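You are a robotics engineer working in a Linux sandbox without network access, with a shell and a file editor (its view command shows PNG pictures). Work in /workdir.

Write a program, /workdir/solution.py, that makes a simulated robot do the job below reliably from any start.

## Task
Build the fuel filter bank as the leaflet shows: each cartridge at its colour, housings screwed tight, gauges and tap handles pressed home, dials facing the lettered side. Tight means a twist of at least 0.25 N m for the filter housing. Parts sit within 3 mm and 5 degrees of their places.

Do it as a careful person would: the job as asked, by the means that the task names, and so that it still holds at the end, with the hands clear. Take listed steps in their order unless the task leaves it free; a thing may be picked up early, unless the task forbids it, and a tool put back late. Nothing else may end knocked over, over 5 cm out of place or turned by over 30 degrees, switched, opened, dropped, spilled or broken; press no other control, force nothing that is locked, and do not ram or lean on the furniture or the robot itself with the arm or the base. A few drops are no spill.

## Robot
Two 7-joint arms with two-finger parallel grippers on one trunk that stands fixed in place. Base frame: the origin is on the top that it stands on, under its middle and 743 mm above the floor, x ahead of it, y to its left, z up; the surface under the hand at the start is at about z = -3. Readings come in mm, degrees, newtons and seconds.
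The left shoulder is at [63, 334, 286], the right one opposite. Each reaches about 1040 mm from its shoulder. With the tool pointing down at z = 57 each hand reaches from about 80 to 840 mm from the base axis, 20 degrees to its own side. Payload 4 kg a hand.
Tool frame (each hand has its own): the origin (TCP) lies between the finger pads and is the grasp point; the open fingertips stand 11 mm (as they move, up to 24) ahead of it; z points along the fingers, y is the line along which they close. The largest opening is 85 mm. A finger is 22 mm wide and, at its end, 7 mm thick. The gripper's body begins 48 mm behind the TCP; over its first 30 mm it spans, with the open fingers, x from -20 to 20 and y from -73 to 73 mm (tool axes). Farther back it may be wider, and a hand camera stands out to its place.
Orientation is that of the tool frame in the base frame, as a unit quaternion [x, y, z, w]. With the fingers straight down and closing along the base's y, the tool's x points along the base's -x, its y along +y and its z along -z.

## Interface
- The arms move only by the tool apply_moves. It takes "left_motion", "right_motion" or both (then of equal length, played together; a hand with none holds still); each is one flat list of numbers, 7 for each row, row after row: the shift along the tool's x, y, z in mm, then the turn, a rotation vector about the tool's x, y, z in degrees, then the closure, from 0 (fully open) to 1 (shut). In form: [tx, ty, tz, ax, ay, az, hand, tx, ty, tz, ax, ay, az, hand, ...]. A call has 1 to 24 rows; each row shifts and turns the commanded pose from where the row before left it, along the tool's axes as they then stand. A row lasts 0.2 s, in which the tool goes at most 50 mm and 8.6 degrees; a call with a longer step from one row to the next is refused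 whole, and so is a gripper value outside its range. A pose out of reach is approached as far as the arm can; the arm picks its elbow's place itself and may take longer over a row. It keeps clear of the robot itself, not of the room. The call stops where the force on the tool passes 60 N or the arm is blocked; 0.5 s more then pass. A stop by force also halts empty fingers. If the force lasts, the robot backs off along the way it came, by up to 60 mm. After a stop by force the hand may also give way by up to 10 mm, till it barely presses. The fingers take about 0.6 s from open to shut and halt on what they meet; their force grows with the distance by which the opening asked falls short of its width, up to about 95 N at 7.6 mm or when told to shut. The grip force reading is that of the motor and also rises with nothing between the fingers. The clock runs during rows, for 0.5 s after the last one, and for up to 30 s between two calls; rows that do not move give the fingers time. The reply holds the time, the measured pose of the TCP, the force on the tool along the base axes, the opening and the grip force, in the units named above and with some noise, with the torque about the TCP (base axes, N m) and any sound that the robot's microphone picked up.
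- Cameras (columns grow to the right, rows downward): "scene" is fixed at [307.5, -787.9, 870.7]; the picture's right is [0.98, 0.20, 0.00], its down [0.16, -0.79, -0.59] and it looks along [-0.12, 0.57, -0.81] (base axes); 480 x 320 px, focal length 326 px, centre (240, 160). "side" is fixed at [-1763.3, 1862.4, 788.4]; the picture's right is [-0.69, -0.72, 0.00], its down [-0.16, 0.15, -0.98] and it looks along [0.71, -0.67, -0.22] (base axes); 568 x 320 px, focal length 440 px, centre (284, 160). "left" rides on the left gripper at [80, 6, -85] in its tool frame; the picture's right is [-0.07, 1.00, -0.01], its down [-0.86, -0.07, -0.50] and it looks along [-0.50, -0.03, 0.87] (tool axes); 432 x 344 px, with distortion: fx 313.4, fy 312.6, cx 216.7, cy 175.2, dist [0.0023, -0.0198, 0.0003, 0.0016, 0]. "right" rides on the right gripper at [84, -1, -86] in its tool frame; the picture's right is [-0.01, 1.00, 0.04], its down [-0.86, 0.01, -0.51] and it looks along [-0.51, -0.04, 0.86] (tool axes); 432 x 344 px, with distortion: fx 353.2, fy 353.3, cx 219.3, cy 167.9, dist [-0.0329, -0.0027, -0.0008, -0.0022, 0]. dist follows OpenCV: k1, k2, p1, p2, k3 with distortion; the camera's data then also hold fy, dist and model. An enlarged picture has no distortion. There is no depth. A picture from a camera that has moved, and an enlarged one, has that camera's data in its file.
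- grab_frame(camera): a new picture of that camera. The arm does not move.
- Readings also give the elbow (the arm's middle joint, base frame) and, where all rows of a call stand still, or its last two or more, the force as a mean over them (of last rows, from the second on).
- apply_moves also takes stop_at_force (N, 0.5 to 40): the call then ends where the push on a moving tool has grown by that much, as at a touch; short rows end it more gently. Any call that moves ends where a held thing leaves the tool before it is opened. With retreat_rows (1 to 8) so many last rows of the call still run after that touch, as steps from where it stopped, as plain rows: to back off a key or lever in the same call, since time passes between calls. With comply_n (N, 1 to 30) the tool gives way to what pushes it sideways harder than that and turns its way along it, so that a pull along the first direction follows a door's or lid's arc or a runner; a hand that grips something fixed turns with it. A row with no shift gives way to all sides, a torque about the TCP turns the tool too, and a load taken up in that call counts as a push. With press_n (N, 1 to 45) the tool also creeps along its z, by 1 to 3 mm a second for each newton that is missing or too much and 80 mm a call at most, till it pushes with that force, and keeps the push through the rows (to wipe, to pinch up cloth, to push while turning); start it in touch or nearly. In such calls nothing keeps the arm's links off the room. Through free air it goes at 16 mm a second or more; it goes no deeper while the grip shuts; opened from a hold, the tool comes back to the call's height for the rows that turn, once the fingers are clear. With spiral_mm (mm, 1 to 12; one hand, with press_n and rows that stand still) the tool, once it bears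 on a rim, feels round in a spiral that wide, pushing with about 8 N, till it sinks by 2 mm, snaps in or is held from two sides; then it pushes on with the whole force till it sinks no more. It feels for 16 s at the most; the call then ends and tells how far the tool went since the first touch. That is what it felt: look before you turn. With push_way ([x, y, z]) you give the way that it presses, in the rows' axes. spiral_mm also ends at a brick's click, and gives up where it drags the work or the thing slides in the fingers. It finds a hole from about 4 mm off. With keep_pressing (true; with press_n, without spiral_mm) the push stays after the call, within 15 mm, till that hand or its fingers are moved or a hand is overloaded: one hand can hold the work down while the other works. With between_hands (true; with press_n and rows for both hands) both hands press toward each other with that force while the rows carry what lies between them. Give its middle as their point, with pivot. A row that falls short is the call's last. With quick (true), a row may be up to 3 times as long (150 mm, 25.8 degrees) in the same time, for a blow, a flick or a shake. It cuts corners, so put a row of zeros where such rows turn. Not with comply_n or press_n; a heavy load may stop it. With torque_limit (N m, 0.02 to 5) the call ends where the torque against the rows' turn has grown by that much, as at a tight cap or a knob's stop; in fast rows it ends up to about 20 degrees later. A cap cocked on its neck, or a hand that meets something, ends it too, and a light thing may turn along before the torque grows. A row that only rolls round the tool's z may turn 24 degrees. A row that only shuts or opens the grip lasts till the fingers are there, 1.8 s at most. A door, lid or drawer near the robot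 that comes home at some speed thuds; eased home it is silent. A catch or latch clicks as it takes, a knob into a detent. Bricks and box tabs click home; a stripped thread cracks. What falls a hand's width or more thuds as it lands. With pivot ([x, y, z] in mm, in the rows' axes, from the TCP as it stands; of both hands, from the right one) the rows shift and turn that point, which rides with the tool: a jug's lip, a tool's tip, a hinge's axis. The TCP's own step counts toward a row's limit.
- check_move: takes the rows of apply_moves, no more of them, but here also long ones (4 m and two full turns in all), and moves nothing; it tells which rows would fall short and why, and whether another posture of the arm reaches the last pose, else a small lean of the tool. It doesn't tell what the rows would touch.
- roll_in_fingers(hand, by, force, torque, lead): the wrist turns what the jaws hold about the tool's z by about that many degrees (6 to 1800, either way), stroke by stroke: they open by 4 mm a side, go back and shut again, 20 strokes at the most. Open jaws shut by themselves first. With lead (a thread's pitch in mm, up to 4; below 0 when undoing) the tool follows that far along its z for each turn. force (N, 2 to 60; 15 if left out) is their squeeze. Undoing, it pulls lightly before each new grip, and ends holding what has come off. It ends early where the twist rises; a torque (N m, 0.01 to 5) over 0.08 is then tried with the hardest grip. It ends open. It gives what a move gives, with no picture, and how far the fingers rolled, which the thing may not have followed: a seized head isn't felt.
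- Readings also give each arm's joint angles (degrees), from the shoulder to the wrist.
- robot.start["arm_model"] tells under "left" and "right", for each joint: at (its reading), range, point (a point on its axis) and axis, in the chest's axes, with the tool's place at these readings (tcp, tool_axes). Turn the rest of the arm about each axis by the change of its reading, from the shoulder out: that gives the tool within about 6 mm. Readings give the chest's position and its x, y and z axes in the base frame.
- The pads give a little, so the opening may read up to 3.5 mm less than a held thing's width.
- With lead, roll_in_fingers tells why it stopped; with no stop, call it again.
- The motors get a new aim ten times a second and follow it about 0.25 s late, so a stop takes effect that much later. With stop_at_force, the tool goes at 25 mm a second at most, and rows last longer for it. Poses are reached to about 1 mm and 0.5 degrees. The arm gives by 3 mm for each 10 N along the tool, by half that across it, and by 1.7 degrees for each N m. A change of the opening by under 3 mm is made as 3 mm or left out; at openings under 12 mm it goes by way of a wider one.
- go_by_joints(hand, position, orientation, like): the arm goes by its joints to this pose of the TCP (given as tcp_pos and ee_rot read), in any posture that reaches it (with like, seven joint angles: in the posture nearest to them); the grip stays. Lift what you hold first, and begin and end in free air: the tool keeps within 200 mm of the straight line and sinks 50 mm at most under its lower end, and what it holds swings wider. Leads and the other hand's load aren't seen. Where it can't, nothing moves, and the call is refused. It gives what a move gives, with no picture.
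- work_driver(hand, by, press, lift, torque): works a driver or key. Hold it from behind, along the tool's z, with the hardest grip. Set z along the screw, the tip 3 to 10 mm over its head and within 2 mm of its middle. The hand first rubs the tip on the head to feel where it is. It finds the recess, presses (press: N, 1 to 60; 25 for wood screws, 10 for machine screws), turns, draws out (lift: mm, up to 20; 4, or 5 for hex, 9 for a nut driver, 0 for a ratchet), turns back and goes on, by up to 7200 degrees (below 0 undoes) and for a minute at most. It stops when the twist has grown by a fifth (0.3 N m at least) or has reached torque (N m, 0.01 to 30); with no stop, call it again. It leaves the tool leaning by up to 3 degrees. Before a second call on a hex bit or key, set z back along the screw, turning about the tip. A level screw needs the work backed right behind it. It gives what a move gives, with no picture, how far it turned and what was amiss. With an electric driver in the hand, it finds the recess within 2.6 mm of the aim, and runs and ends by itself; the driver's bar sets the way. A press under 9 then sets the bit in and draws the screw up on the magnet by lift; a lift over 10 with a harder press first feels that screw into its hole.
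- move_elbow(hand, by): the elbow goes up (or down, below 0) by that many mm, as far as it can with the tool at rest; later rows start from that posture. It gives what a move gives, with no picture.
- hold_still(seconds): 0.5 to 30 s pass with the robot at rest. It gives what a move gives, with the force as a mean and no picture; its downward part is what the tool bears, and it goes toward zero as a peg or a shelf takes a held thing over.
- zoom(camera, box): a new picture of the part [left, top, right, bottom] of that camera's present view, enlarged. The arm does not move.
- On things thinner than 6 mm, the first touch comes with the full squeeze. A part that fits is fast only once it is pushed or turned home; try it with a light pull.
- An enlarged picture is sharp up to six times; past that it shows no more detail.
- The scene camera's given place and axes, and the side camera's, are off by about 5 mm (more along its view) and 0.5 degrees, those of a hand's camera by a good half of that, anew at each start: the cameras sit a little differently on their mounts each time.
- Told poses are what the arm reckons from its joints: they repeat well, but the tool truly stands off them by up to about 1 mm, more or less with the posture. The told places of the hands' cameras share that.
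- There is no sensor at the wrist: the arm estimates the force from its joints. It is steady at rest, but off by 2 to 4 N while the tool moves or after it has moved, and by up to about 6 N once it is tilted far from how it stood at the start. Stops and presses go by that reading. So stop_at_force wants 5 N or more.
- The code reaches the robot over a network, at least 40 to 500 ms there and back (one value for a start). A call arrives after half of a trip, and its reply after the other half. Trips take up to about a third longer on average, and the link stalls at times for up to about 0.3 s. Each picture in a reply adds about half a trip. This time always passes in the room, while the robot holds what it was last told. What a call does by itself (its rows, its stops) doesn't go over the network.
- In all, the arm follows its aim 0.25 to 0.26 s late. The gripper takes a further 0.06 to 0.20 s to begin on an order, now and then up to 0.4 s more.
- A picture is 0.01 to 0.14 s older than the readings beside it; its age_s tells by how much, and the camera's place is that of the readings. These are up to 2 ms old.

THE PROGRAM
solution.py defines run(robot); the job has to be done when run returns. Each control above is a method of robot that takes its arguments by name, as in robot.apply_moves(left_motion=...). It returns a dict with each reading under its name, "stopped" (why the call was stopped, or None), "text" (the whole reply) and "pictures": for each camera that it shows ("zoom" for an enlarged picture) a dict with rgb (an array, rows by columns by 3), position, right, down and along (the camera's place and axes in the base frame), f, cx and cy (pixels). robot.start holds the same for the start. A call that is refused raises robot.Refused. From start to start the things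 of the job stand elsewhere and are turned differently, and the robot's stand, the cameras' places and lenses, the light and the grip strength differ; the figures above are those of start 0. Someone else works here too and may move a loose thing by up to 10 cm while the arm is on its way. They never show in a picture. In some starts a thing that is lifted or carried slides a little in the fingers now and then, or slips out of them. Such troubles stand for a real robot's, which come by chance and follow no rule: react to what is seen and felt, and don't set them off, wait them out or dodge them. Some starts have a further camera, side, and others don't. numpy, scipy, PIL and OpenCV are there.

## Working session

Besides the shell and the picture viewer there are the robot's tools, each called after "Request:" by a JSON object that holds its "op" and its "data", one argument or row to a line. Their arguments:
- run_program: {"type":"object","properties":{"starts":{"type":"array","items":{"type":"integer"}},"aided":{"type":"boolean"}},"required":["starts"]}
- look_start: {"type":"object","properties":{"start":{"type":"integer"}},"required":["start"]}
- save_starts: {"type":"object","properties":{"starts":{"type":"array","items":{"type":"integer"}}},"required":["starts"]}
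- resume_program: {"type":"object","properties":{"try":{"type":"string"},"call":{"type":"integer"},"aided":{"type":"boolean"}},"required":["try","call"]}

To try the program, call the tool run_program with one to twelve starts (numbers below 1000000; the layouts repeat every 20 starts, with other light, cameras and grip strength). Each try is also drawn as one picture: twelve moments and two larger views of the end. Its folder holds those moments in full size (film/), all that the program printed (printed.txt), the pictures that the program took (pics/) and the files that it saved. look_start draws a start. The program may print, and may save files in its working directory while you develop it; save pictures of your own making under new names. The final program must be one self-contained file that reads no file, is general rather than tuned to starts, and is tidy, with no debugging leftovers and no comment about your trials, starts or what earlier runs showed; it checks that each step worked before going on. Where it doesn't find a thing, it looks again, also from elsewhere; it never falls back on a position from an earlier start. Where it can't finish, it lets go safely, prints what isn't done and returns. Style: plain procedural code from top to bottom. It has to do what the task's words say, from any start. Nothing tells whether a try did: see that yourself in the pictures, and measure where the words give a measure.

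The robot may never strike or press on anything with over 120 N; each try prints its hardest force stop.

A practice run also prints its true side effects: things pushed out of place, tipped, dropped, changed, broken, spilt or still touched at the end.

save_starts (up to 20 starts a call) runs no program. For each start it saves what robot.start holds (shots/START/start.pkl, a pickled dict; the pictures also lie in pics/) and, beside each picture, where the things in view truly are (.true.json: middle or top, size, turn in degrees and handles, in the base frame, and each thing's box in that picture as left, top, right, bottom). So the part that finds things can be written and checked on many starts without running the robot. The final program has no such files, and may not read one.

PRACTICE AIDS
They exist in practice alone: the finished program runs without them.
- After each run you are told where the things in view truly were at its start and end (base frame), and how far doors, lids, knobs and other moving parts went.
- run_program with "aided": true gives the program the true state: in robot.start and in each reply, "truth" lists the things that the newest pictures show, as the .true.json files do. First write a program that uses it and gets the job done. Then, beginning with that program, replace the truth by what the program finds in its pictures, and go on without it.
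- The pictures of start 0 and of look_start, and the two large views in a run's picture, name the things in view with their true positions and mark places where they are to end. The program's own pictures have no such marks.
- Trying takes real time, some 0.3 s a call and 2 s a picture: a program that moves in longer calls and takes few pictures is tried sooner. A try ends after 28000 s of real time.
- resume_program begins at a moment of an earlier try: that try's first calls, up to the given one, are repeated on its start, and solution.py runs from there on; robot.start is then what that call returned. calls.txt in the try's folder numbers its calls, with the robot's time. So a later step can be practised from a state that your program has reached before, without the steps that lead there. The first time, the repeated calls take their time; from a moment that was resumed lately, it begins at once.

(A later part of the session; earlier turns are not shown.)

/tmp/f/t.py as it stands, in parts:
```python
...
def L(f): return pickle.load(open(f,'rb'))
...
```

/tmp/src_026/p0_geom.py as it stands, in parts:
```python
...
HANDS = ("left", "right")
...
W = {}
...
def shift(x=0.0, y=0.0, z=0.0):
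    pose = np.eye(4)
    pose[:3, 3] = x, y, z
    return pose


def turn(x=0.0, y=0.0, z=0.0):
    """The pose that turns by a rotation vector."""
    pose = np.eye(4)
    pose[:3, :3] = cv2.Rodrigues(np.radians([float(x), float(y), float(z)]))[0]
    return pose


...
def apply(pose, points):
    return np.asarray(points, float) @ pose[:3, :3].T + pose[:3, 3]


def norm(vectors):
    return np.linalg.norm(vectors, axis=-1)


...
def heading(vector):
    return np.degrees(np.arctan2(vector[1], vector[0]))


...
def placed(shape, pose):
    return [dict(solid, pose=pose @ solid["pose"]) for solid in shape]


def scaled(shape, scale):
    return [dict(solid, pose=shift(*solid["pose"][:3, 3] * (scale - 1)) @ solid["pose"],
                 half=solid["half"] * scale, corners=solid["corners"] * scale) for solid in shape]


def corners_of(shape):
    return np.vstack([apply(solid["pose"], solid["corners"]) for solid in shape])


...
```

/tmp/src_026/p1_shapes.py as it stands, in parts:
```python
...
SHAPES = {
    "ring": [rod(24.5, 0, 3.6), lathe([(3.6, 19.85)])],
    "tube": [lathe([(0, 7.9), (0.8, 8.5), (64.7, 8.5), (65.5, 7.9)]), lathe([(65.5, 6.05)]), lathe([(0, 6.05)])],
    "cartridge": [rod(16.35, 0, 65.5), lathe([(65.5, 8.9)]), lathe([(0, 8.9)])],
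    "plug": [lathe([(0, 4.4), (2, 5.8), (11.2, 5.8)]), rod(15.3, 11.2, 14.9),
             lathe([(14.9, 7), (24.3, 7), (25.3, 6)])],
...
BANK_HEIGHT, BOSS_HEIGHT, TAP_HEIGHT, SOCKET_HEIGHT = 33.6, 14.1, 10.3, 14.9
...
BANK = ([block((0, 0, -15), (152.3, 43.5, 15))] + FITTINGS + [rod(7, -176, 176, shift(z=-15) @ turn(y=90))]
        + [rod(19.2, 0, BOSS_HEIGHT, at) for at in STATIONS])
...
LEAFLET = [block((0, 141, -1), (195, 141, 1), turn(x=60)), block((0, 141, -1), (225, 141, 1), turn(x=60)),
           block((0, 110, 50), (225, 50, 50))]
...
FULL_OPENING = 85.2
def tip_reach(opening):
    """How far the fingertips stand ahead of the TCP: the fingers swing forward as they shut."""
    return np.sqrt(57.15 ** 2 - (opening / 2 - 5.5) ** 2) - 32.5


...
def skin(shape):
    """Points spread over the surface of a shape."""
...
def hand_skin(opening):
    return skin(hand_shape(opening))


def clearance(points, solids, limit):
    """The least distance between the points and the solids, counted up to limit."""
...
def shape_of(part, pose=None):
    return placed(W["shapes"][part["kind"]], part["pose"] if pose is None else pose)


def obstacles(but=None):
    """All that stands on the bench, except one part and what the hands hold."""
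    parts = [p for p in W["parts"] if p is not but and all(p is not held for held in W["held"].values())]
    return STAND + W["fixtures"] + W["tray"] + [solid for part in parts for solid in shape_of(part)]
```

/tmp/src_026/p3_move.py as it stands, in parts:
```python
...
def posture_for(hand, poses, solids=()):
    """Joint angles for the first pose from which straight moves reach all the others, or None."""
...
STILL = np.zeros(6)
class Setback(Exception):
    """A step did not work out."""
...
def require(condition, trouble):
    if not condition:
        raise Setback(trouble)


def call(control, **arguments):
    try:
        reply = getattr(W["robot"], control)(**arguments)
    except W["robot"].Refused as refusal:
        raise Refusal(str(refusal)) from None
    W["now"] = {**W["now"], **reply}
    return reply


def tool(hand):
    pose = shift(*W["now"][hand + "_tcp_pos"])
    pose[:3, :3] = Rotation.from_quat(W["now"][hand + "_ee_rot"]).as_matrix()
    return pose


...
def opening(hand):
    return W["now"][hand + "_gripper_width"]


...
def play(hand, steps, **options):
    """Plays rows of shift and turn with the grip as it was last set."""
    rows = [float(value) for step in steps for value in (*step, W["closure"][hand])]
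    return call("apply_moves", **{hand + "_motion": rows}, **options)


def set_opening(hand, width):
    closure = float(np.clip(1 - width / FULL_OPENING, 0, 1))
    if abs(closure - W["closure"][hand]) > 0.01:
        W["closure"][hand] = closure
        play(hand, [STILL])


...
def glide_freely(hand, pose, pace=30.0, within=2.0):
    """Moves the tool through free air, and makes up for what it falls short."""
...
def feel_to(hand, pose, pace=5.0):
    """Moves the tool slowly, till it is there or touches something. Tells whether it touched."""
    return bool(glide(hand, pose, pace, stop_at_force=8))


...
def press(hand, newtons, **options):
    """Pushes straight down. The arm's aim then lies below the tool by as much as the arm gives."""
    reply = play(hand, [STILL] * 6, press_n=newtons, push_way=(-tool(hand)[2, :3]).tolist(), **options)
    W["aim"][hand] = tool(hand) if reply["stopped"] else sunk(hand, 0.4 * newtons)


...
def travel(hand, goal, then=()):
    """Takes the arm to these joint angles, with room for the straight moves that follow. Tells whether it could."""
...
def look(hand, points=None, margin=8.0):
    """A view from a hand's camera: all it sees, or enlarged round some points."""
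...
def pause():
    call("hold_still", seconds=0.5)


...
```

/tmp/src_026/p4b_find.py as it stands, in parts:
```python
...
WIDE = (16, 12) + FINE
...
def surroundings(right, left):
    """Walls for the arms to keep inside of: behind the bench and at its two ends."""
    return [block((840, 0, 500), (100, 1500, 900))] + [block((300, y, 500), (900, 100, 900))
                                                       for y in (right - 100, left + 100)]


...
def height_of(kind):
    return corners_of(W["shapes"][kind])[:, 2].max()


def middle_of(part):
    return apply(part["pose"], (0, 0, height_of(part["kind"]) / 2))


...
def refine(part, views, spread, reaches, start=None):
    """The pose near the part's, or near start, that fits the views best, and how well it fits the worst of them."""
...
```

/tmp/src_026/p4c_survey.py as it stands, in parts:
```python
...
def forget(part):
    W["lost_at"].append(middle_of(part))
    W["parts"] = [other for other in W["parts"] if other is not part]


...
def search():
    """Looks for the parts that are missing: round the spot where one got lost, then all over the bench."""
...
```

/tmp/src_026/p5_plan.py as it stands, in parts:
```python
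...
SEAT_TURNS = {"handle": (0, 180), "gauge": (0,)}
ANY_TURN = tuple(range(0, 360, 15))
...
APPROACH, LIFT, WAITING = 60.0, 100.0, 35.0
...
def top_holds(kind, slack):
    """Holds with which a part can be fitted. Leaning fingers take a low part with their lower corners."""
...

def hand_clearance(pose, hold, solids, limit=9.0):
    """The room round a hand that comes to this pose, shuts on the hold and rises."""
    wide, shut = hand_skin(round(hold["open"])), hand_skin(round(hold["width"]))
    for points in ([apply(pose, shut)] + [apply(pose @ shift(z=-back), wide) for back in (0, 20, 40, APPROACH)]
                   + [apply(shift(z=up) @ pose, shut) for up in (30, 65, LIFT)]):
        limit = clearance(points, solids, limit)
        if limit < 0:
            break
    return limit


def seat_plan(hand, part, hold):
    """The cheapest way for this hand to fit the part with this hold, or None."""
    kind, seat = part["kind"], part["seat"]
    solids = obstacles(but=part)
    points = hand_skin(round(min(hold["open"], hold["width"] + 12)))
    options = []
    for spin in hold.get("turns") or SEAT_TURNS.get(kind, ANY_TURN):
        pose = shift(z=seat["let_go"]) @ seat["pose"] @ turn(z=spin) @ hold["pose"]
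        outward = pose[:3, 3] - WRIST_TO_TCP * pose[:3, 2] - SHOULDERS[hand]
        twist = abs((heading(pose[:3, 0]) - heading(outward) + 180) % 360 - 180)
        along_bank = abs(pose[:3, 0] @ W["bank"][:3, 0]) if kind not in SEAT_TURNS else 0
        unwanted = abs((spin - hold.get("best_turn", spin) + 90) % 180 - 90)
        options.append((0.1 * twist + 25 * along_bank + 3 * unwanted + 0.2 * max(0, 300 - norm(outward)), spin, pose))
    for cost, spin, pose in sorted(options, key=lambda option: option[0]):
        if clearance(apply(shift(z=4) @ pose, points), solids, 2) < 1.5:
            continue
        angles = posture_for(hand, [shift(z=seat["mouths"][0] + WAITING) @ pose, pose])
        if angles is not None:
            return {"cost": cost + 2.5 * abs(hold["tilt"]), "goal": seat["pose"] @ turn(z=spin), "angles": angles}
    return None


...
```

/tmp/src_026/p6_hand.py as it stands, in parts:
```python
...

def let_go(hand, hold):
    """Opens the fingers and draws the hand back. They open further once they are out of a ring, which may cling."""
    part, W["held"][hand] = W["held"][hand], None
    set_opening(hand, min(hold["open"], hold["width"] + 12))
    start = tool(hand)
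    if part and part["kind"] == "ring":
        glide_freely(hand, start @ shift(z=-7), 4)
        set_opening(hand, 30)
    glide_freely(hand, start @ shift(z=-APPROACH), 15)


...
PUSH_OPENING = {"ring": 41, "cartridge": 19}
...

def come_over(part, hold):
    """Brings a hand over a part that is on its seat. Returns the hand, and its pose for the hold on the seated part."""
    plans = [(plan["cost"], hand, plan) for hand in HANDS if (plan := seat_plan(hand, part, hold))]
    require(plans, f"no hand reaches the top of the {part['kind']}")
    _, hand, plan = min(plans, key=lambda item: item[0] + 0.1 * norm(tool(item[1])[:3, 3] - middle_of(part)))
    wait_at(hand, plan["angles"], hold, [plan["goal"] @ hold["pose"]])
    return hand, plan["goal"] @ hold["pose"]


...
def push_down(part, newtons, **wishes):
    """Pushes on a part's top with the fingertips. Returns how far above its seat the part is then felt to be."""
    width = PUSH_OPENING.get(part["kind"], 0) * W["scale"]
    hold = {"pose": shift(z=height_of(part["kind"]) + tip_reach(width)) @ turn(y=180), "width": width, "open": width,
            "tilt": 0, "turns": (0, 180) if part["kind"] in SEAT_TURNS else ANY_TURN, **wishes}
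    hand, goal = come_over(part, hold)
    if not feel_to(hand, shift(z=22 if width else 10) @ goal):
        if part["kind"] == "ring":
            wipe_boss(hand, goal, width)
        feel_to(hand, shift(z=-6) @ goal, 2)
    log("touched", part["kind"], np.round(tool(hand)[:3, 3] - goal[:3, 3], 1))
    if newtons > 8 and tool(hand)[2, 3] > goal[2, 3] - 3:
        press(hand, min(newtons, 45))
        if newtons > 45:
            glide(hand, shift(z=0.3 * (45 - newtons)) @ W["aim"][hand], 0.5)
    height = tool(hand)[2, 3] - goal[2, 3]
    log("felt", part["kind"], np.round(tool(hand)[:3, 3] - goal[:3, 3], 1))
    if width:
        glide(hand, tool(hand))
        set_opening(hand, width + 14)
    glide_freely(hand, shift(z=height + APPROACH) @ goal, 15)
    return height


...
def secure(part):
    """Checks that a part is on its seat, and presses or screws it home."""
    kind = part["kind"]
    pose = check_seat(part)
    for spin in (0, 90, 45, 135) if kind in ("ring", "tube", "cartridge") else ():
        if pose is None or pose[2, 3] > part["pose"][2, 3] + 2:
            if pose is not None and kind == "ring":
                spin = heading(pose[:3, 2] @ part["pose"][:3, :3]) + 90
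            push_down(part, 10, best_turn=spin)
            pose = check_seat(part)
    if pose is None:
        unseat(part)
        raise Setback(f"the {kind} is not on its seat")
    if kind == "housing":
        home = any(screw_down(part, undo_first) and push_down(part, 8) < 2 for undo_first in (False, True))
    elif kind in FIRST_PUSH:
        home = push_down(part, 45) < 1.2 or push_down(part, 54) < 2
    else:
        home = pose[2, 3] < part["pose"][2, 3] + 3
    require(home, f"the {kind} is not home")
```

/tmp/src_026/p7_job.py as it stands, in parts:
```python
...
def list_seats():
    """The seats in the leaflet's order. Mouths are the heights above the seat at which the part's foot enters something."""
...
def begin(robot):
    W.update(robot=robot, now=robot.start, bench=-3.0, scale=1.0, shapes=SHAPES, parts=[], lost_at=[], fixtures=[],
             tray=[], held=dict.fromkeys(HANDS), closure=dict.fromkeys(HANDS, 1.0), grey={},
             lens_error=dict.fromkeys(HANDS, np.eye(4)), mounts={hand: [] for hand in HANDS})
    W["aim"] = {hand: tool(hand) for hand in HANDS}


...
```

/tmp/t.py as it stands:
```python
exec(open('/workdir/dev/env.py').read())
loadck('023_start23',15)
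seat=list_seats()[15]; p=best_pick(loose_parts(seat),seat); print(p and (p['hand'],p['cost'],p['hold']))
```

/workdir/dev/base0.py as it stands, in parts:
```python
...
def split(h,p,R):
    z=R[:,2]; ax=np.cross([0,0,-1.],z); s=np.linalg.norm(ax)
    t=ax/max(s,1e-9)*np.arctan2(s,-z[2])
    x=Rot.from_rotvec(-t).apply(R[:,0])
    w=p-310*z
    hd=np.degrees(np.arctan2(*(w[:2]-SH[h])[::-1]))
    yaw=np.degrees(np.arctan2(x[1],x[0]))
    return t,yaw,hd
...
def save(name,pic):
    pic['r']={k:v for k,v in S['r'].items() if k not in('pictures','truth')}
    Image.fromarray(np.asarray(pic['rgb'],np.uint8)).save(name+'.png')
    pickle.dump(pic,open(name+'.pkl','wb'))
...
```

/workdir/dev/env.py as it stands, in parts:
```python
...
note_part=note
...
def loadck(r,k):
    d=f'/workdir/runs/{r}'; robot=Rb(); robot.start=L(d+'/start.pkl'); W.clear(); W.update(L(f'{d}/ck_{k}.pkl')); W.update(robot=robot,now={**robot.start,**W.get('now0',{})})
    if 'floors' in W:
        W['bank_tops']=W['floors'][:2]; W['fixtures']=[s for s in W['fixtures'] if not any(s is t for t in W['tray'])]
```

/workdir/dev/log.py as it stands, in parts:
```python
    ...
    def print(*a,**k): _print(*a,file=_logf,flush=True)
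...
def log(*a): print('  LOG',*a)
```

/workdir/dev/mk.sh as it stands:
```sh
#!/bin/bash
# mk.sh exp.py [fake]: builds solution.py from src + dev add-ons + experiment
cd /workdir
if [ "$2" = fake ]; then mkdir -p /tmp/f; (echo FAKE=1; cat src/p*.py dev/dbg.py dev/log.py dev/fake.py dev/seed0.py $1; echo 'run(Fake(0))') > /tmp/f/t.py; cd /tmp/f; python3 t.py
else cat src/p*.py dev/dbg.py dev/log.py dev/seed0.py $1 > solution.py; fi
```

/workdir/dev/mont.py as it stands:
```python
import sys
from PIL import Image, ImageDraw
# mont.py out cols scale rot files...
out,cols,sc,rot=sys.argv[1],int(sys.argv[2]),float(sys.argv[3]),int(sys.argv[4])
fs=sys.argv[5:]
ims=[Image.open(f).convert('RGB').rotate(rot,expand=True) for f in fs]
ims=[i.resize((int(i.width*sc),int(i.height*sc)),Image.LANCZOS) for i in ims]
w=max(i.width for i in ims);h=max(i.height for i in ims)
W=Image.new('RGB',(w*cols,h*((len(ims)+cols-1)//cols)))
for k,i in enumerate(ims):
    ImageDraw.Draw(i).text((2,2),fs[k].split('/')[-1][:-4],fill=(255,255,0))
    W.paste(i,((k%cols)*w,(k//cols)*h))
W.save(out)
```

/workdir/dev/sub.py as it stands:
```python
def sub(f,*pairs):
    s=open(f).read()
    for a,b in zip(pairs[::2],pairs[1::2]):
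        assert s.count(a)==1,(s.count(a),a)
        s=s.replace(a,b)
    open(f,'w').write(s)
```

View /workdir/v/a.png

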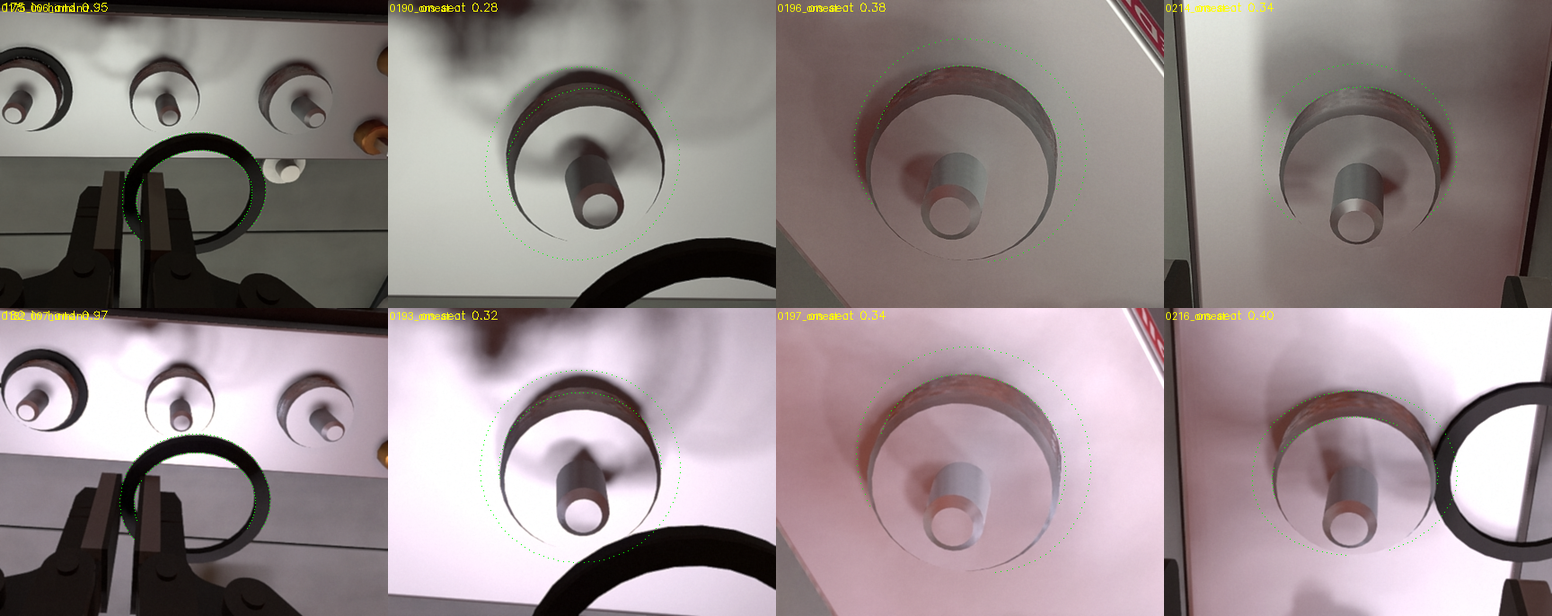

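```bash
cd /workdir && cat > /tmp/a.py <<'E'
import re,glob,pickle,numpy as np
for d in sorted(glob.glob('/workdir/runs/02[02346]_start*')):
    try: t=open(d+'/log.txt').read().split('\n')
    except: continue
    out=[]
    for i,l in enumerate(t):
        if "PLAN ('ring'" in l: hand=l.split(') ')[1][0]; tilt=re.search(r"'tilt': (-?\d+)",l).group(1); wd=re.search(r"'width': (?:np.float64\()?([\d.]+)",l).group(1); zs=0
        if 'ring depth' in l: dep=l.split()[-1].strip(']') or l.split()[-2]
        if 'FIT in hand' in l and 'zs' in dir(): zs+=float(l.split('[')[1].split()[2])
        if 'lowered ring' in l:
            m=re.search(r' w([\d.]+) g([\d.]+)',t[i-1]); o=[x for x in t[i:i+12] if 'on seat ring' in x]
            sc=float(o[0].split()[-1]) if o else -1
            out.append(f"{hand} t{tilt} W{wd} w{m.group(1)} g{float(m.group(2)):.0f} d{dep} z{zs:.1f}"+(' ***' if sc<0.45 else ''))
    print(d[-11:],' | '.join(out))
E
python /tmp/a.py
```

```text
/020_start0 l t0 W7.0 w7.2 g84 d-0.6 z0.8 *** | l t3 W7.0 w7.2 g86 d-1. z0.9 *** | r t6 W7.0 w7.6 g27 d-1.7 z0.5 ***
020_start21 r t0 W7.3 w7.6 g73 d-0.8 z0.8 *** | l t3 W7.3 w7.2 g73 d-0.6 z0.9 *** | r t3 W7.3 w7.6 g71 d-0.2 z0.7 ***
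020_start22 r t0 W8.0 w7.6 g21 d-1. z0.7 *** | r t0 W8.0 w7.6 g20 d-1.3 z0.7 *** | r t0 W8.0 w7.6 g16 d-1.2 z0.6 ***
020_start23 l t0 W7.0 w7.3 g26 d-1.1 z0.3 *** | r t0 W7.0 w7.3 g29 d-0.6 z0.6 *** | l t3 W7.0 w7.3 g27 d-1.1 z0.6 ***
020_start24 l t0 W7.3 w7.2 g35 d-0.9 z0.9 *** | l t0 W7.3 w7.5 g19 d-0.7 z0.9 *** | l t0 W7.3 w7.5 g25 d-0.9 z0.9 ***
020_start25 
022_start21 r t0 W7.3 w7.2 g75 d-0.8 z1.0 | l t3 W7.3 w7.6 g70 d-0.9 z0.5 | r t3 W7.3 w7.6 g75 d0.2 z0.5
022_start23 
022_start25 
022_start26 
022_start27 
022_start28 l t0 W7.5 w7.2 g14 d-0.8 z0.5 | l t0 W7.5 w7.5 g42 d-1. z0.7 | l t0 W7.5 w7.5 g41 d-1.2 z0.8
022_start29 
022_start30 
022_start31 
022_start32 r t0 W7.1 w7.2 g75 d-0.8 z0.9 | r t0 W7.1 w6.8 g76 d-1. z1.2 | l t3 W7.1 w7.6 g73 d-1.4 z0.6
023_start21 r t0 W7.3 w7.6 g74 d-0.8 z0.4 | l t3 W7.3 w7.2 g71 d-1.1 z0.6 | r t3 W7.3 w7.6 g75 d-1.2 z0.4
023_start23 l t0 W7.0 w6.6 g26 d-1. z0.7 | r t0 W7.0 w7.7 g29 d-0.8 z1.1 | l t3 W7.0 w7.3 g87 d-1.1 z0.2
023_start25 l t0 W7.0 w7.5 g35 d-1. z0.7 | l t0 W7.0 w7.2 g36 d-1.3 z1.1 | l t0 W7.0 w7.2 g35 d-1.6 z0.9
023_start26 l t0 W7.4 w7.8 g18 d-1. z0.7 | r t0 W7.4 w7.1 g50 d-1.2 z0.9 *** | r t0 W7.4 w7.8 g20 d-0.9 z0.9 | l t0 W7.4 w7.8 g50 d-0.9 z0.7
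023_start27 l t0 W7.8 w7.6 g9 d-1. z0.2 | l t0 W7.8 w7.6 g8 d-2.3 z1.4 | l t0 W7.8 w7.6 g11 d-1.2 z0.7
023_start29 l t0 W7.0 w7.3 g68 d0. z0.2 | l t0 W7.0 w7.3 g72 d-0.1 z0.5 | l t0 W7.0 w7.3 g27 d-0.2 z0.4
023_start30 r t0 W7.5 w7.7 g21 d-2.8 z0.5 | l t0 W7.5 w3.8 g0 d-0.7 z0.5 *** | l t0 W7.5 w7.7 g20 d-1.1 z1.4
024_start23 l t0 W7.0 w7.7 g26 d-1.2 z0.9 | r t0 W7.0 w7.3 g29 d-1.1 z0.8 | l t3 W7.0 w7.7 g84 d-1.5 z0.4
024_start27 l t0 W7.8 w7.6 g28 d-0.8 z0.1 | r t0 W7.8 w7.2 g28 d-0.3 z-0.1 | l t0 W7.8 w7.2 g29 d-0.7 z0.3
024_start29 l t0 W7.0 w7.3 g69 d0.1 z0.1 | l t0 W7.0 w7.3 g72 d-0.3 z0.7 | l t0 W7.0 w7.3 g76 d-0. z0.5
024_start31 r t0 W7.4 w7.6 g24 d-1.2 z0.7 | r t3 W7.4 w7.6 g75 d-0.4 z0.1 | r t0 W7.4 w7.1 g19 d-1.5 z0.9
024_start33 l t0 W7.1 w7.2 g71 d-0.8 z0.1 | l t0 W7.1 w7.2 g21 d-0.7 z0.4 | l t0 W7.1 w7.6 g69 d-0.7 z0.0
024_start34 r t0 W7.8 w7.0 g46 d-1.1 z0.3 | r t0 W7.8 w7.7 g12 d-1.1 z-0.1 | r t0 W7.8 w7.7 g15 d-0.9 z0.2
024_start35 r t0 W7.8 w7.2 g20 d-1.1 z1.1
024_start36 l t0 W7.3 w7.2 g27 d-0.8 z0.7 | l t0 W7.3 w7.6 g26 d-0.7 z0.6 | l t9 W7.3 w7.6 g26 d-1.6 z0.3
024_start37 l t0 W7.3 w7.2 g34 d-0.6 z0.0 | r t0 W7.3 w7.5 g34 d-0.3 z-0.1 | l t6 W7.3 w7.2 g36 d-1. z-0.1
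026_start33 l t0 W7.1 w7.6 g29 d-1. z0.3 | l t0 W7.1 w7.6 g23 d-1. z0.6 | l t0 W7.1 w7.2 g18 d-0.6 z0.1
026_start35 r t0 W7.8 w7.7 g20 d-0.9 z0.9 | r t0 W7.8 w7.7 g16 d-0.6 z0.3 | l t4 W7.8 w7.2 g16 d-1.1 z0.5
026_start36 l t0 W7.2 w7.6 g13 d-1. z0.8 | l t0 W7.2 w7.6 g12 d-0.8 z0.9 | l t9 W7.2 w7.6 g26 d-1.4 z0.2
026_start38 r t0 W7.1 w7.5 g7 d-1.1 z0.6 | r t0 W7.1 w7.5 g17 d-0.9 z0.5 | r t3 W7.1 w7.2 g8 d-0.9 z0.2
026_start39 l t0 W7.3 w7.6 g71 d-1.6 z1.0
026_start40 l t0 W7.0 w7.6 g25 d-0.9 z0.9 | l t3 W7.0 w7.1 g80 d-1.2 z0.6 *** | l t0 W7.0 w7.6 g29 d-0.7 z0.7 | r t4 W7.0 w7.1 g24 d-1.3 z0.2
026_start42 r t0 W8.1 w7.5 g35 d-0.8 z0.5 | r t0 W8.1 w7.5 g34 d-0.8 z0.6 | r t0 W8.1 w7.5 g36 d-0.9 z0.9
026_start44 l t0 W7.3 w7.3 g10 d-0.6 z0.6 | l t0 W7.3 w7.3 g26 d-0.5 z0.5 *** | l t0 W7.3 w7.3 g28 d-0.4 z0.5 | r t0 W7.3 w7.6 g28 d-2.9 z2.1
026_start48 l t0 W7.5 w7.6 g24 d-1.1 z0.4 | l t0 W7.5 w7.6 g21 d-0.8 z0.0 | l t0 W7.5 w7.6 g77 d-0.9 z0.5
```

```bash
cd /workdir && grep "^   #" runs/026_start40/log.txt | awk '{n=substr($1,2)+0} n>=188 && n<=296 && ($4=="l" || n>290)' | sed 's/ F\[.*M\[[^]]*\]//; s/{[^}]*}//' | grep -v hold_ | cut -c1-100; grep -n thud runs/023_start26/log.txt | cut -c1-60; python - <<'E'
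import pickle,os,glob
from PIL import Image
fs=[]
for f in sorted(glob.glob('/workdir/runs/026_start40/views/*.pkl')):
    n=int(f[-8:-4])
    if 190<=n<=310:
        v=pickle.load(open(f,'rb'))
        if v['hand']=='left': print(n,v['opening'])
E
```

```text
   #188 t387.0 apply l  p[268.2, -15.4, 144.1] w29.9 g0.0  
   #191 t392.1 go_by l  p[386.7, 304.3, 292.0] w29.9 g0.0  
   #192 t395.3 go_by l  p[186.7, 479.0, 400.1] w29.9 g0.0  
   #291 t579.4 go_by r  p[302.5, -82.8, 268.2] w85.1 g0.0  
   #294 t587.8 go_by r  p[292.5, -7.6, 242.7] w85.1 g0.0  heard: thud
251:   #241 t524.2 go_by l  p[243.4, 257.6, 265.9] F[-0.9, 0
190 29.9
```

```bash
cd /workdir && cat > dev/e8.py <<'E'
def run(robot):
    d,k='026_start40',1
    W.update(L(f'/workdir/runs/{d}/ck_{k}.pkl')); st=L(f'/workdir/runs/{d}/start.pkl')
    W.update(robot=robot,now={**st,**robot.start}); robot.start=st
    W['aim']={h:tool(h) for h in HANDS}; W['closure']={h:1-opening(h)/FULL_OPENING for h in HANDS}
    h='left'; ims=[]
    def see(t):
        v=look(h,apply(tool(h),[(-30,-20,24),(30,50,24),(0,20,60)])); Image.fromarray(v['rgb']).save(f'x{len(ims)}_{t}.png'); ims.append(t)
    see('start')
    for i in range(2):
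        play(h,[(0,0,-40,0,0,0),STILL,STILL,(0,0,20,0,0,0),STILL,(0,0,-60,0,0,0),STILL,STILL,(0,0,60,0,0,0),STILL,(0,0,-60,0,0,0),STILL],quick=True)
        play(h,[(0,0,20,0,0,0)]*4)
        see('shake')
    set_opening(h,0); set_opening(h,13); see('regrip')
    play(h,[(0,0,-10,0,0,0)]); set_opening(h,85); set_opening(h,13); see('wide')
    t=time.time()
    for i in range(3):
        call('hold_still',seconds=30); see('wait')
    _print(time.time()-t)
E
bash dev/mk.sh dev/e8.py
```

```text
(no output)
```

Request:
{"op": "resume_program", "data": {
  "try": "026_start40",
  "call": 185
}}

```text
start 40: the program ran to its end; ended at 493 s after 20 calls; force stops 0; side effects: fb seal1 is still touched; picture: runs/027_start40/film.png
truly, at the start (base frame, mm): seal ring middle [206.0, -330.0, 16.0], turned 70.0 degrees; core tube middle [360.0, -326.0, 39.0], turned -168.0 degrees; coarse cartridge middle [388.0, 305.0, 30.0], turned 51.0 degrees; end plug middle [220.0, -141.0, 10.0], turned -14.0 degrees; seal ring middle [207.0, -399.0, 16.0], turned 102.0 degrees; core tube middle [395.0, -404.0, 39.0], turned 105.0 degrees; medium cartridge middle [301.0, 187.0, 30.0], turned -146.0 degrees; end plug middle [475.0, -514.0, 10.0], turned 169.0 degrees; seal ring middle [202.0, -475.0, 16.0], turned 94.0 degrees; core tube middle [371.0, -479.0, 39.0], turned -7.0 degrees; fine cartridge middle [429.0, 239.0, 30.0], turned 20.0 degrees; end plug middle [360.0, -161.0, 10.0], turned -41.0 degrees; filter housing middle [308.0, 428.0, 47.0], turned -115.0 degrees; filter housing middle [556.0, 261.0, 21.0], turned 138.0 degrees; filter housing middle [410.0, 153.0, 21.0], turned -70.0 degrees; pressure gauge middle [305.0, -328.0, 16.0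], turned 2.0 degrees
truly, at the end (base frame, mm): seal ring middle [265.0, 34.0, 33.0], turned 71.0 degrees; core tube middle [360.0, -326.0, 39.0], turned -168.0 degrees; coarse cartridge middle [388.0, 305.0, 30.0], turned 51.0 degrees; end plug middle [220.0, -141.0, 10.0], turned -14.0 degrees; seal ring middle [272.0, -43.0, 72.0], turned 93.0 degrees; core tube middle [395.0, -404.0, 39.0], turned 105.0 degrees; medium cartridge middle [301.0, 187.0, 30.0], turned -146.0 degrees; end plug middle [475.0, -514.0, 10.0], turned 169.0 degrees; seal ring middle [202.0, -475.0, 16.0], turned 94.0 degrees; core tube middle [371.0, -479.0, 39.0], turned -7.0 degrees; fine cartridge middle [429.0, 239.0, 30.0], turned 20.0 degrees; end plug middle [360.0, -161.0, 10.0], turned -41.0 degrees; filter housing middle [308.0, 428.0, 47.0], turned -115.0 degrees; filter housing middle [556.0, 261.0, 21.0], turned 138.0 degrees; filter housing middle [410.0, 153.0, 21.0], turned -70.0 degrees; pressure gauge middle [305.0, -328.0, 16.0], turned 2.0 degrees
123.50075483322144
```

```bash
cd /workdir && python dev/mont.py v/a.png 4 0.7 0 runs/027_start40/x*.png
```

```text
(no output)
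```

View /workdir/v/a.png

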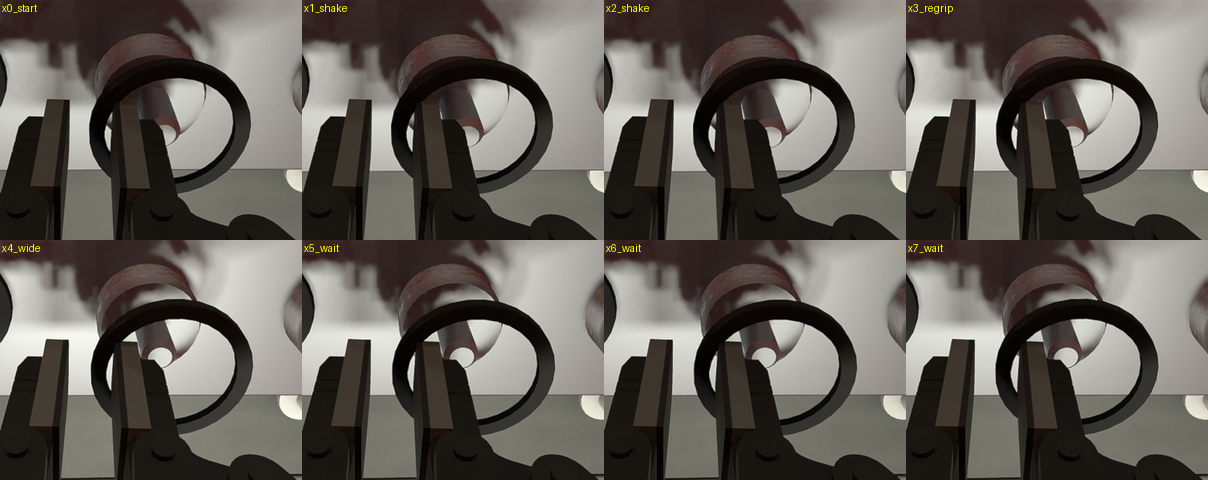

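```bash
cd /workdir && for r in runs/02[46]_start*; do echo -n "$(basename $r) "; awk '/^SEAT /{if(k!="")printf "%s:%d ",k,n; k=($2>=9&&($2<12||$2>=15))?$2:""; n=0} /heard: snap/{n++} END{printf "%s:%d\n",k,n}' $r/log.txt; done; grep -h "bank scale" runs/02*/log.txt | awk '{gsub(/[\[\]]/," "); printf "%.2f %d %d %d\n",$4,$5/2,$6/4,$8}' | sort -u | awk '{printf "(%s %d %d %d) ",$1,$2*2,$3*4,$4}'; python -c "
import pickle; print(pickle.load(open('/workdir/runs/026_start39/start.pkl','rb'))['arm_model']['left']['range'])"; cat runs/02[46]*/log.txt | grep -o "heard: [a-z ,]*" | sort | uniq -c
```

```text
024_start23 9:0 10:0 11:0 15:1 16:1 17:1 18:1
024_start27 9:0 10:0 11:0 15:1 16:1 17:1 18:1
024_start29 9:0 10:0 11:0 15:1 16:1 17:1 18:1
024_start31 9:0 10:0 11:0 15:1 16:1 17:1 18:1
024_start33 9:0 10:0 11:0 15:1 16:0
024_start34 9:0 10:0 11:0 15:1 16:1 17:1 18:1
024_start35 :0
024_start36 9:0 10:0 11:0
024_start37 9:0 10:0 11:0 15:1 16:1 17:1 18:1
026_start33 9:0 10:0 11:0 15:1 16:1 17:1 18:1
026_start35 9:0 10:0 11:0 15:1 16:1 17:1 18:1
026_start36 9:0 10:0 11:0 15:1 16:1 17:1 18:1
026_start38 9:0 10:0 11:0 15:1 16:1 17:1 18:1
026_start39 :0
026_start40 9:0 10:0 11:0 15:1 16:1 17:1 18:1
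026_start42 9:0 10:0 11:0 15:1 16:1 17:1 18:1
026_start44 9:0 10:0 11:0 15:1 16:1 17:1 18:1
026_start48 9:0 10:0 11:0 15:1 16:1 17:1 18:1
(0.99 258 12 -94) (0.99 280 -48 -94) (1.00 256 -4 -96) (1.00 270 -40 -84) (1.00 280 -48 -94) (1.01 276 -4 -88) (1.02 286 -72 -84) (1.02 286 -88 -84) (1.04 256 24 -93) (1.04 256 28 -93) (1.04 284 -12 -91) (1.04 286 -112 -95) (1.04 286 -12 -91) (1.04 288 -112 -95) (1.05 246 356 -86) (1.05 262 -340 -88) (1.05 282 -92 -93) (1.05 288 304 -93) (1.06 254 152 -85) (1.06 262 -340 -88) (1.07 300 64 -93) (1.11 284 -80 -88) (1.11 292 4 -84) (1.12 278 -92 -86) (1.12 278 -92 -87) (1.15 292 -204 -84) (1.15 294 -208 -83) [[-175.0, 175.0], [-126.0, 126.0], [-175.0, 175.0], [2.0, 145.0], [-175.0, 175.0], [-117.0, 117.0], [-175.0, 175.0]]
     49 heard: snap
      8 heard: snap 
      1 heard: thud
      1 heard: thud 
```

```bash
cd /workdir && cat > /tmp/e.py <<'E'
exec(open('/workdir/dev/sub.py').read())
sub('src/p6_hand.py',
'''def let_go(hand, hold):
    """Opens the fingers and draws the hand back. They open further once they are out of a ring, which may cling."""
    part, W["held"][hand] = W["held"][hand], None
    set_opening(hand, min(hold["open"], hold["width"] + 12))
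    start = tool(hand)
    if part and part["kind"] == "ring":
        glide_freely(hand, start @ shift(z=-7), 4)
        set_opening(hand, 30)
    glide_freely(hand, start @ shift(z=-APPROACH), 15)
''','''def clings(hand, ring):
    """Whether a ring that was let go is seen to hang on the inner finger."""
    ring = dict(ring, pose=tool(hand) @ ring["in_hand"])
    pause()
    view = look(hand, corners_of(shape_of(ring)))
    pose, share = refine(ring, [view], (1, 1, 2, 5, 2, 0.01), WIDE)
    note_part("clings", ring, view, pose, share)
    log("clings", round(share, 2), np.round(pose[:3, 3] - ring["pose"][:3, 3], 1))
    return share > 0.55


def strip_off(hand, ring):
    """Gets a clinging ring off the finger by nudging it against a side of the bank, just above the bench."""
    if ring["done"]:
        ring["done"] = ring["seat"]["part"] = None
    scale, side = W["scale"], np.sign(ring["in_hand"][1, 3])
    for x, spin in itertools.product((0, 38, -38, 76, -76, 114, -114), (0, 180)):
        place = W["bank"] @ turn(z=spin) @ shift(x * scale, 68 * scale, 6 - BANK_HEIGHT * scale)
        way = [place @ shift(0, y, z) @ turn(z=90 + 90 * side) @ turn(y=180) @ shift(*-ring["in_hand"][:3, 3])
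               for y, z in ((4, APPROACH), (4, 0), (-12, 0), (-12, APPROACH))]
        points = np.vstack([hand_skin(round(opening(hand))), skin(shape_of(ring, ring["in_hand"]))])
        angles = posture_for(hand, way)
        if angles is None or clearance(apply(way[1], points), obstacles(but=ring), 1) < 1:
            continue
        require(travel(hand, angles, way[1:]), f"the {hand} arm has no clear way")
        feel_to(hand, way[1]) or feel_to(hand, way[2], 2)
        glide_freely(hand, way[3], 15)
        ring.update(pose=place @ shift(z=-4), tried=[])
        if not clings(hand, ring):
            return
    forget(ring)


def let_go(hand, hold):
    """Opens the fingers and draws the hand back."""
    part, W["held"][hand], width = W["held"][hand], None, opening(hand)
    set_opening(hand, min(hold["open"], hold["width"] + 12))
    glide_freely(hand, tool(hand) @ shift(z=-APPROACH), 15)
    if part and part["kind"] == "ring":
        part["in_hand"][1, 3] += np.sign(part["in_hand"][1, 3]) * (opening(hand) - width) / 2
        if clings(hand, part):
            strip_off(hand, part)
            raise Setback("the ring clung to a finger")
''',
'''def come_over(part, hold):
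    """Brings a hand over a part that is on its seat. Returns the hand, and its pose for the hold on the seated part."""
    plans = [(plan["cost"], hand, plan) for hand in HANDS if (plan := seat_plan(hand, part, hold))]
    require(plans, f"no hand reaches the top of the {part['kind']}")
    _, hand, plan = min(plans, key=lambda item: item[0] + 0.1 * norm(tool(item[1])[:3, 3] - middle_of(part)))
''','''def come_over(part, holds):
    """Brings a hand over a part that is on its seat. Returns the hand, and its pose for the handiest of the holds."""
    plans = [(plan, hand, hold) for hand in HANDS for hold in holds if (plan := seat_plan(hand, part, hold))]
    require(plans, f"no hand reaches the top of the {part['kind']}")
    plan, hand, hold = min(plans, key=lambda item: item[0]["cost"] + 0.1 * norm(tool(item[1])[:3, 3] - middle_of(part)))
''',
'''    hold = {"pose": shift(z=height_of(part["kind"]) + tip_reach(width)) @ turn(y=180), "width": width, "open": width,
            "tilt": 0, "turns": (0, 180) if part["kind"] in SEAT_TURNS else ANY_TURN, **wishes}
    hand, goal = come_over(part, hold)
''','''    hand, goal = come_over(part, [dict(hold, **wishes) for hold in pushing_holds(part["kind"], width)])
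''',
'''    hand, goal = come_over(part, hold)
    require(not feel_to''','''    hand, goal = come_over(part, [hold])
    require(not feel_to''',
'''        home = push_down(part, 45) < 1.2 or push_down(part, 54) < 2
''','''        home = (push_down(part, 45) < 1.2 and (kind == "plug" or W["snapped"])) or push_down(part, 54) < 2
''',
'''    kind, seat = part["kind"], part["seat"]
    for _ in range(3):
        goal = bring''','''    kind, seat, W["snapped"] = part["kind"], part["seat"], False
    for _ in range(3):
        goal = bring''')
sub('src/p5_plan.py','''def hand_clearance(''','''def pushing_holds(kind, width):
    """Ways to set the fingertips on a part's top; leaning fingers do it with their lower corners."""
    return [{"pose": shift(z=height_of(kind) + 4.6) @ turn(y=180 + tilt) @ shift(6.3 * np.sign(tilt), 0, 4.6 - tip_reach(width)),
             "width": width, "open": width, "tilt": 8 * tilt, "turns": (0, 180) if kind in SEAT_TURNS else ANY_TURN}
            for tilt in (0, 6, -6, 12, -12, 18, -18)]


def hand_clearance(''')
sub('src/p3_move.py','''    reply = play(hand, [STILL] * 6, press_n=newtons, push_way=(-tool(hand)[2, :3]).tolist(), **options)
''','''    if newtons > 35:
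        press(hand, newtons - 20)
    reply = play(hand, [STILL] * 6, press_n=newtons, push_way=(-tool(hand)[2, :3]).tolist(), **options)
''','''    W["now"] = {**W["now"], **reply}
''','''    W["now"] = {**W["now"], **reply}
    W["snapped"] = W["snapped"] or "snap" in reply["text"]
''')
sub('src/p7_job.py','grey={},','grey={}, snapped=False,')
E
python /tmp/e.py; cat > dev/t_bank.py <<'E'
# random bank poses: feasibility of fitting, pushing and screwing
exec(open('/workdir/dev/env.py').read())
rng=np.random.default_rng(int(os.environ.get('S',0)))
loadck('026_start39',0); first=True
for _ in range(int(sys.argv[1])):
    if not first:
        W['scale']=rng.uniform(0.97,1.16); W['bench']=rng.uniform(-12,2)
        W['bank']=shift(rng.uniform(240,305),rng.choice([-1,1])*rng.uniform(float(sys.argv[2]),380),W['bench']+33.6*W['scale'])@turn(z=rng.uniform(-98,-82))
    first=False
    W['shapes']={k:scaled(s,W['scale']) for k,s in SHAPES.items()}; m=W['bank'][1,3]
    W.update(fixtures=placed(scaled(BANK,W['scale']),W['bank'])+placed(LEAFLET,shift(W['bank'][0,3]+205,m,W['bench'])@turn(z=-90))+surroundings(m-820,m+820),tray=[],parts=[])
    bad=[]
    for i,seat in enumerate(list_seats()):
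        k=seat['kind']; part={'kind':k,'colour':seat['colour'],'seat':seat,'pose':seat['pose'],'done':True}; W['parts'].append(part)
        ok=lambda holds: any(seat_plan(h,part,hold) for hold in holds for h in HANDS)
        if not ok([h for h in top_holds(k,6 if k=='ring' else 16) if h['spin'] in (0,180) and (abs(h['tilt'])<=12 or k=='ring')]): bad.append(f'fit{i}{k}')
        if not ok(pushing_holds(k,PUSH_OPENING.get(k,0)*W['scale'])): bad.append(f'push{i}{k}')
        if k=='housing' and not ok(top_holds(k,12)[:1]): bad.append(f'screw{i}')
    if bad or _==0: print(np.round(W['bank'][:3,3]),round(heading(W['bank'][:3,0])),round(W['scale'],2),bad,flush=True)
E
time (python dev/t_bank.py 40 150 & S=1 python dev/t_bank.py 40 150; wait)
```

```text
[248. 356.  30.] -86 1.04 ['screw13']
[248. 356.  30.] -86 1.04 ['screw13']
[ 243. -337.   28.] -83 1.09 ['screw13']
[ 291. -254.   29.] -96 1.07 ['fit16handle']
[ 261. -287.   31.] -93 1.04 ['fit16handle']
[264. 295.  35.] -83 1.01 ['fit15handle']
[244. 340.  34.] -95 1.01 ['screw13']
[ 247. -296.   28.] -92 1.02 ['screw14', 'fit16handle']
[245. 262.  32.] -95 1.1 ['fit15handle']
real	1m35.027s
user	2m57.420s
sys	0m0.104s
```

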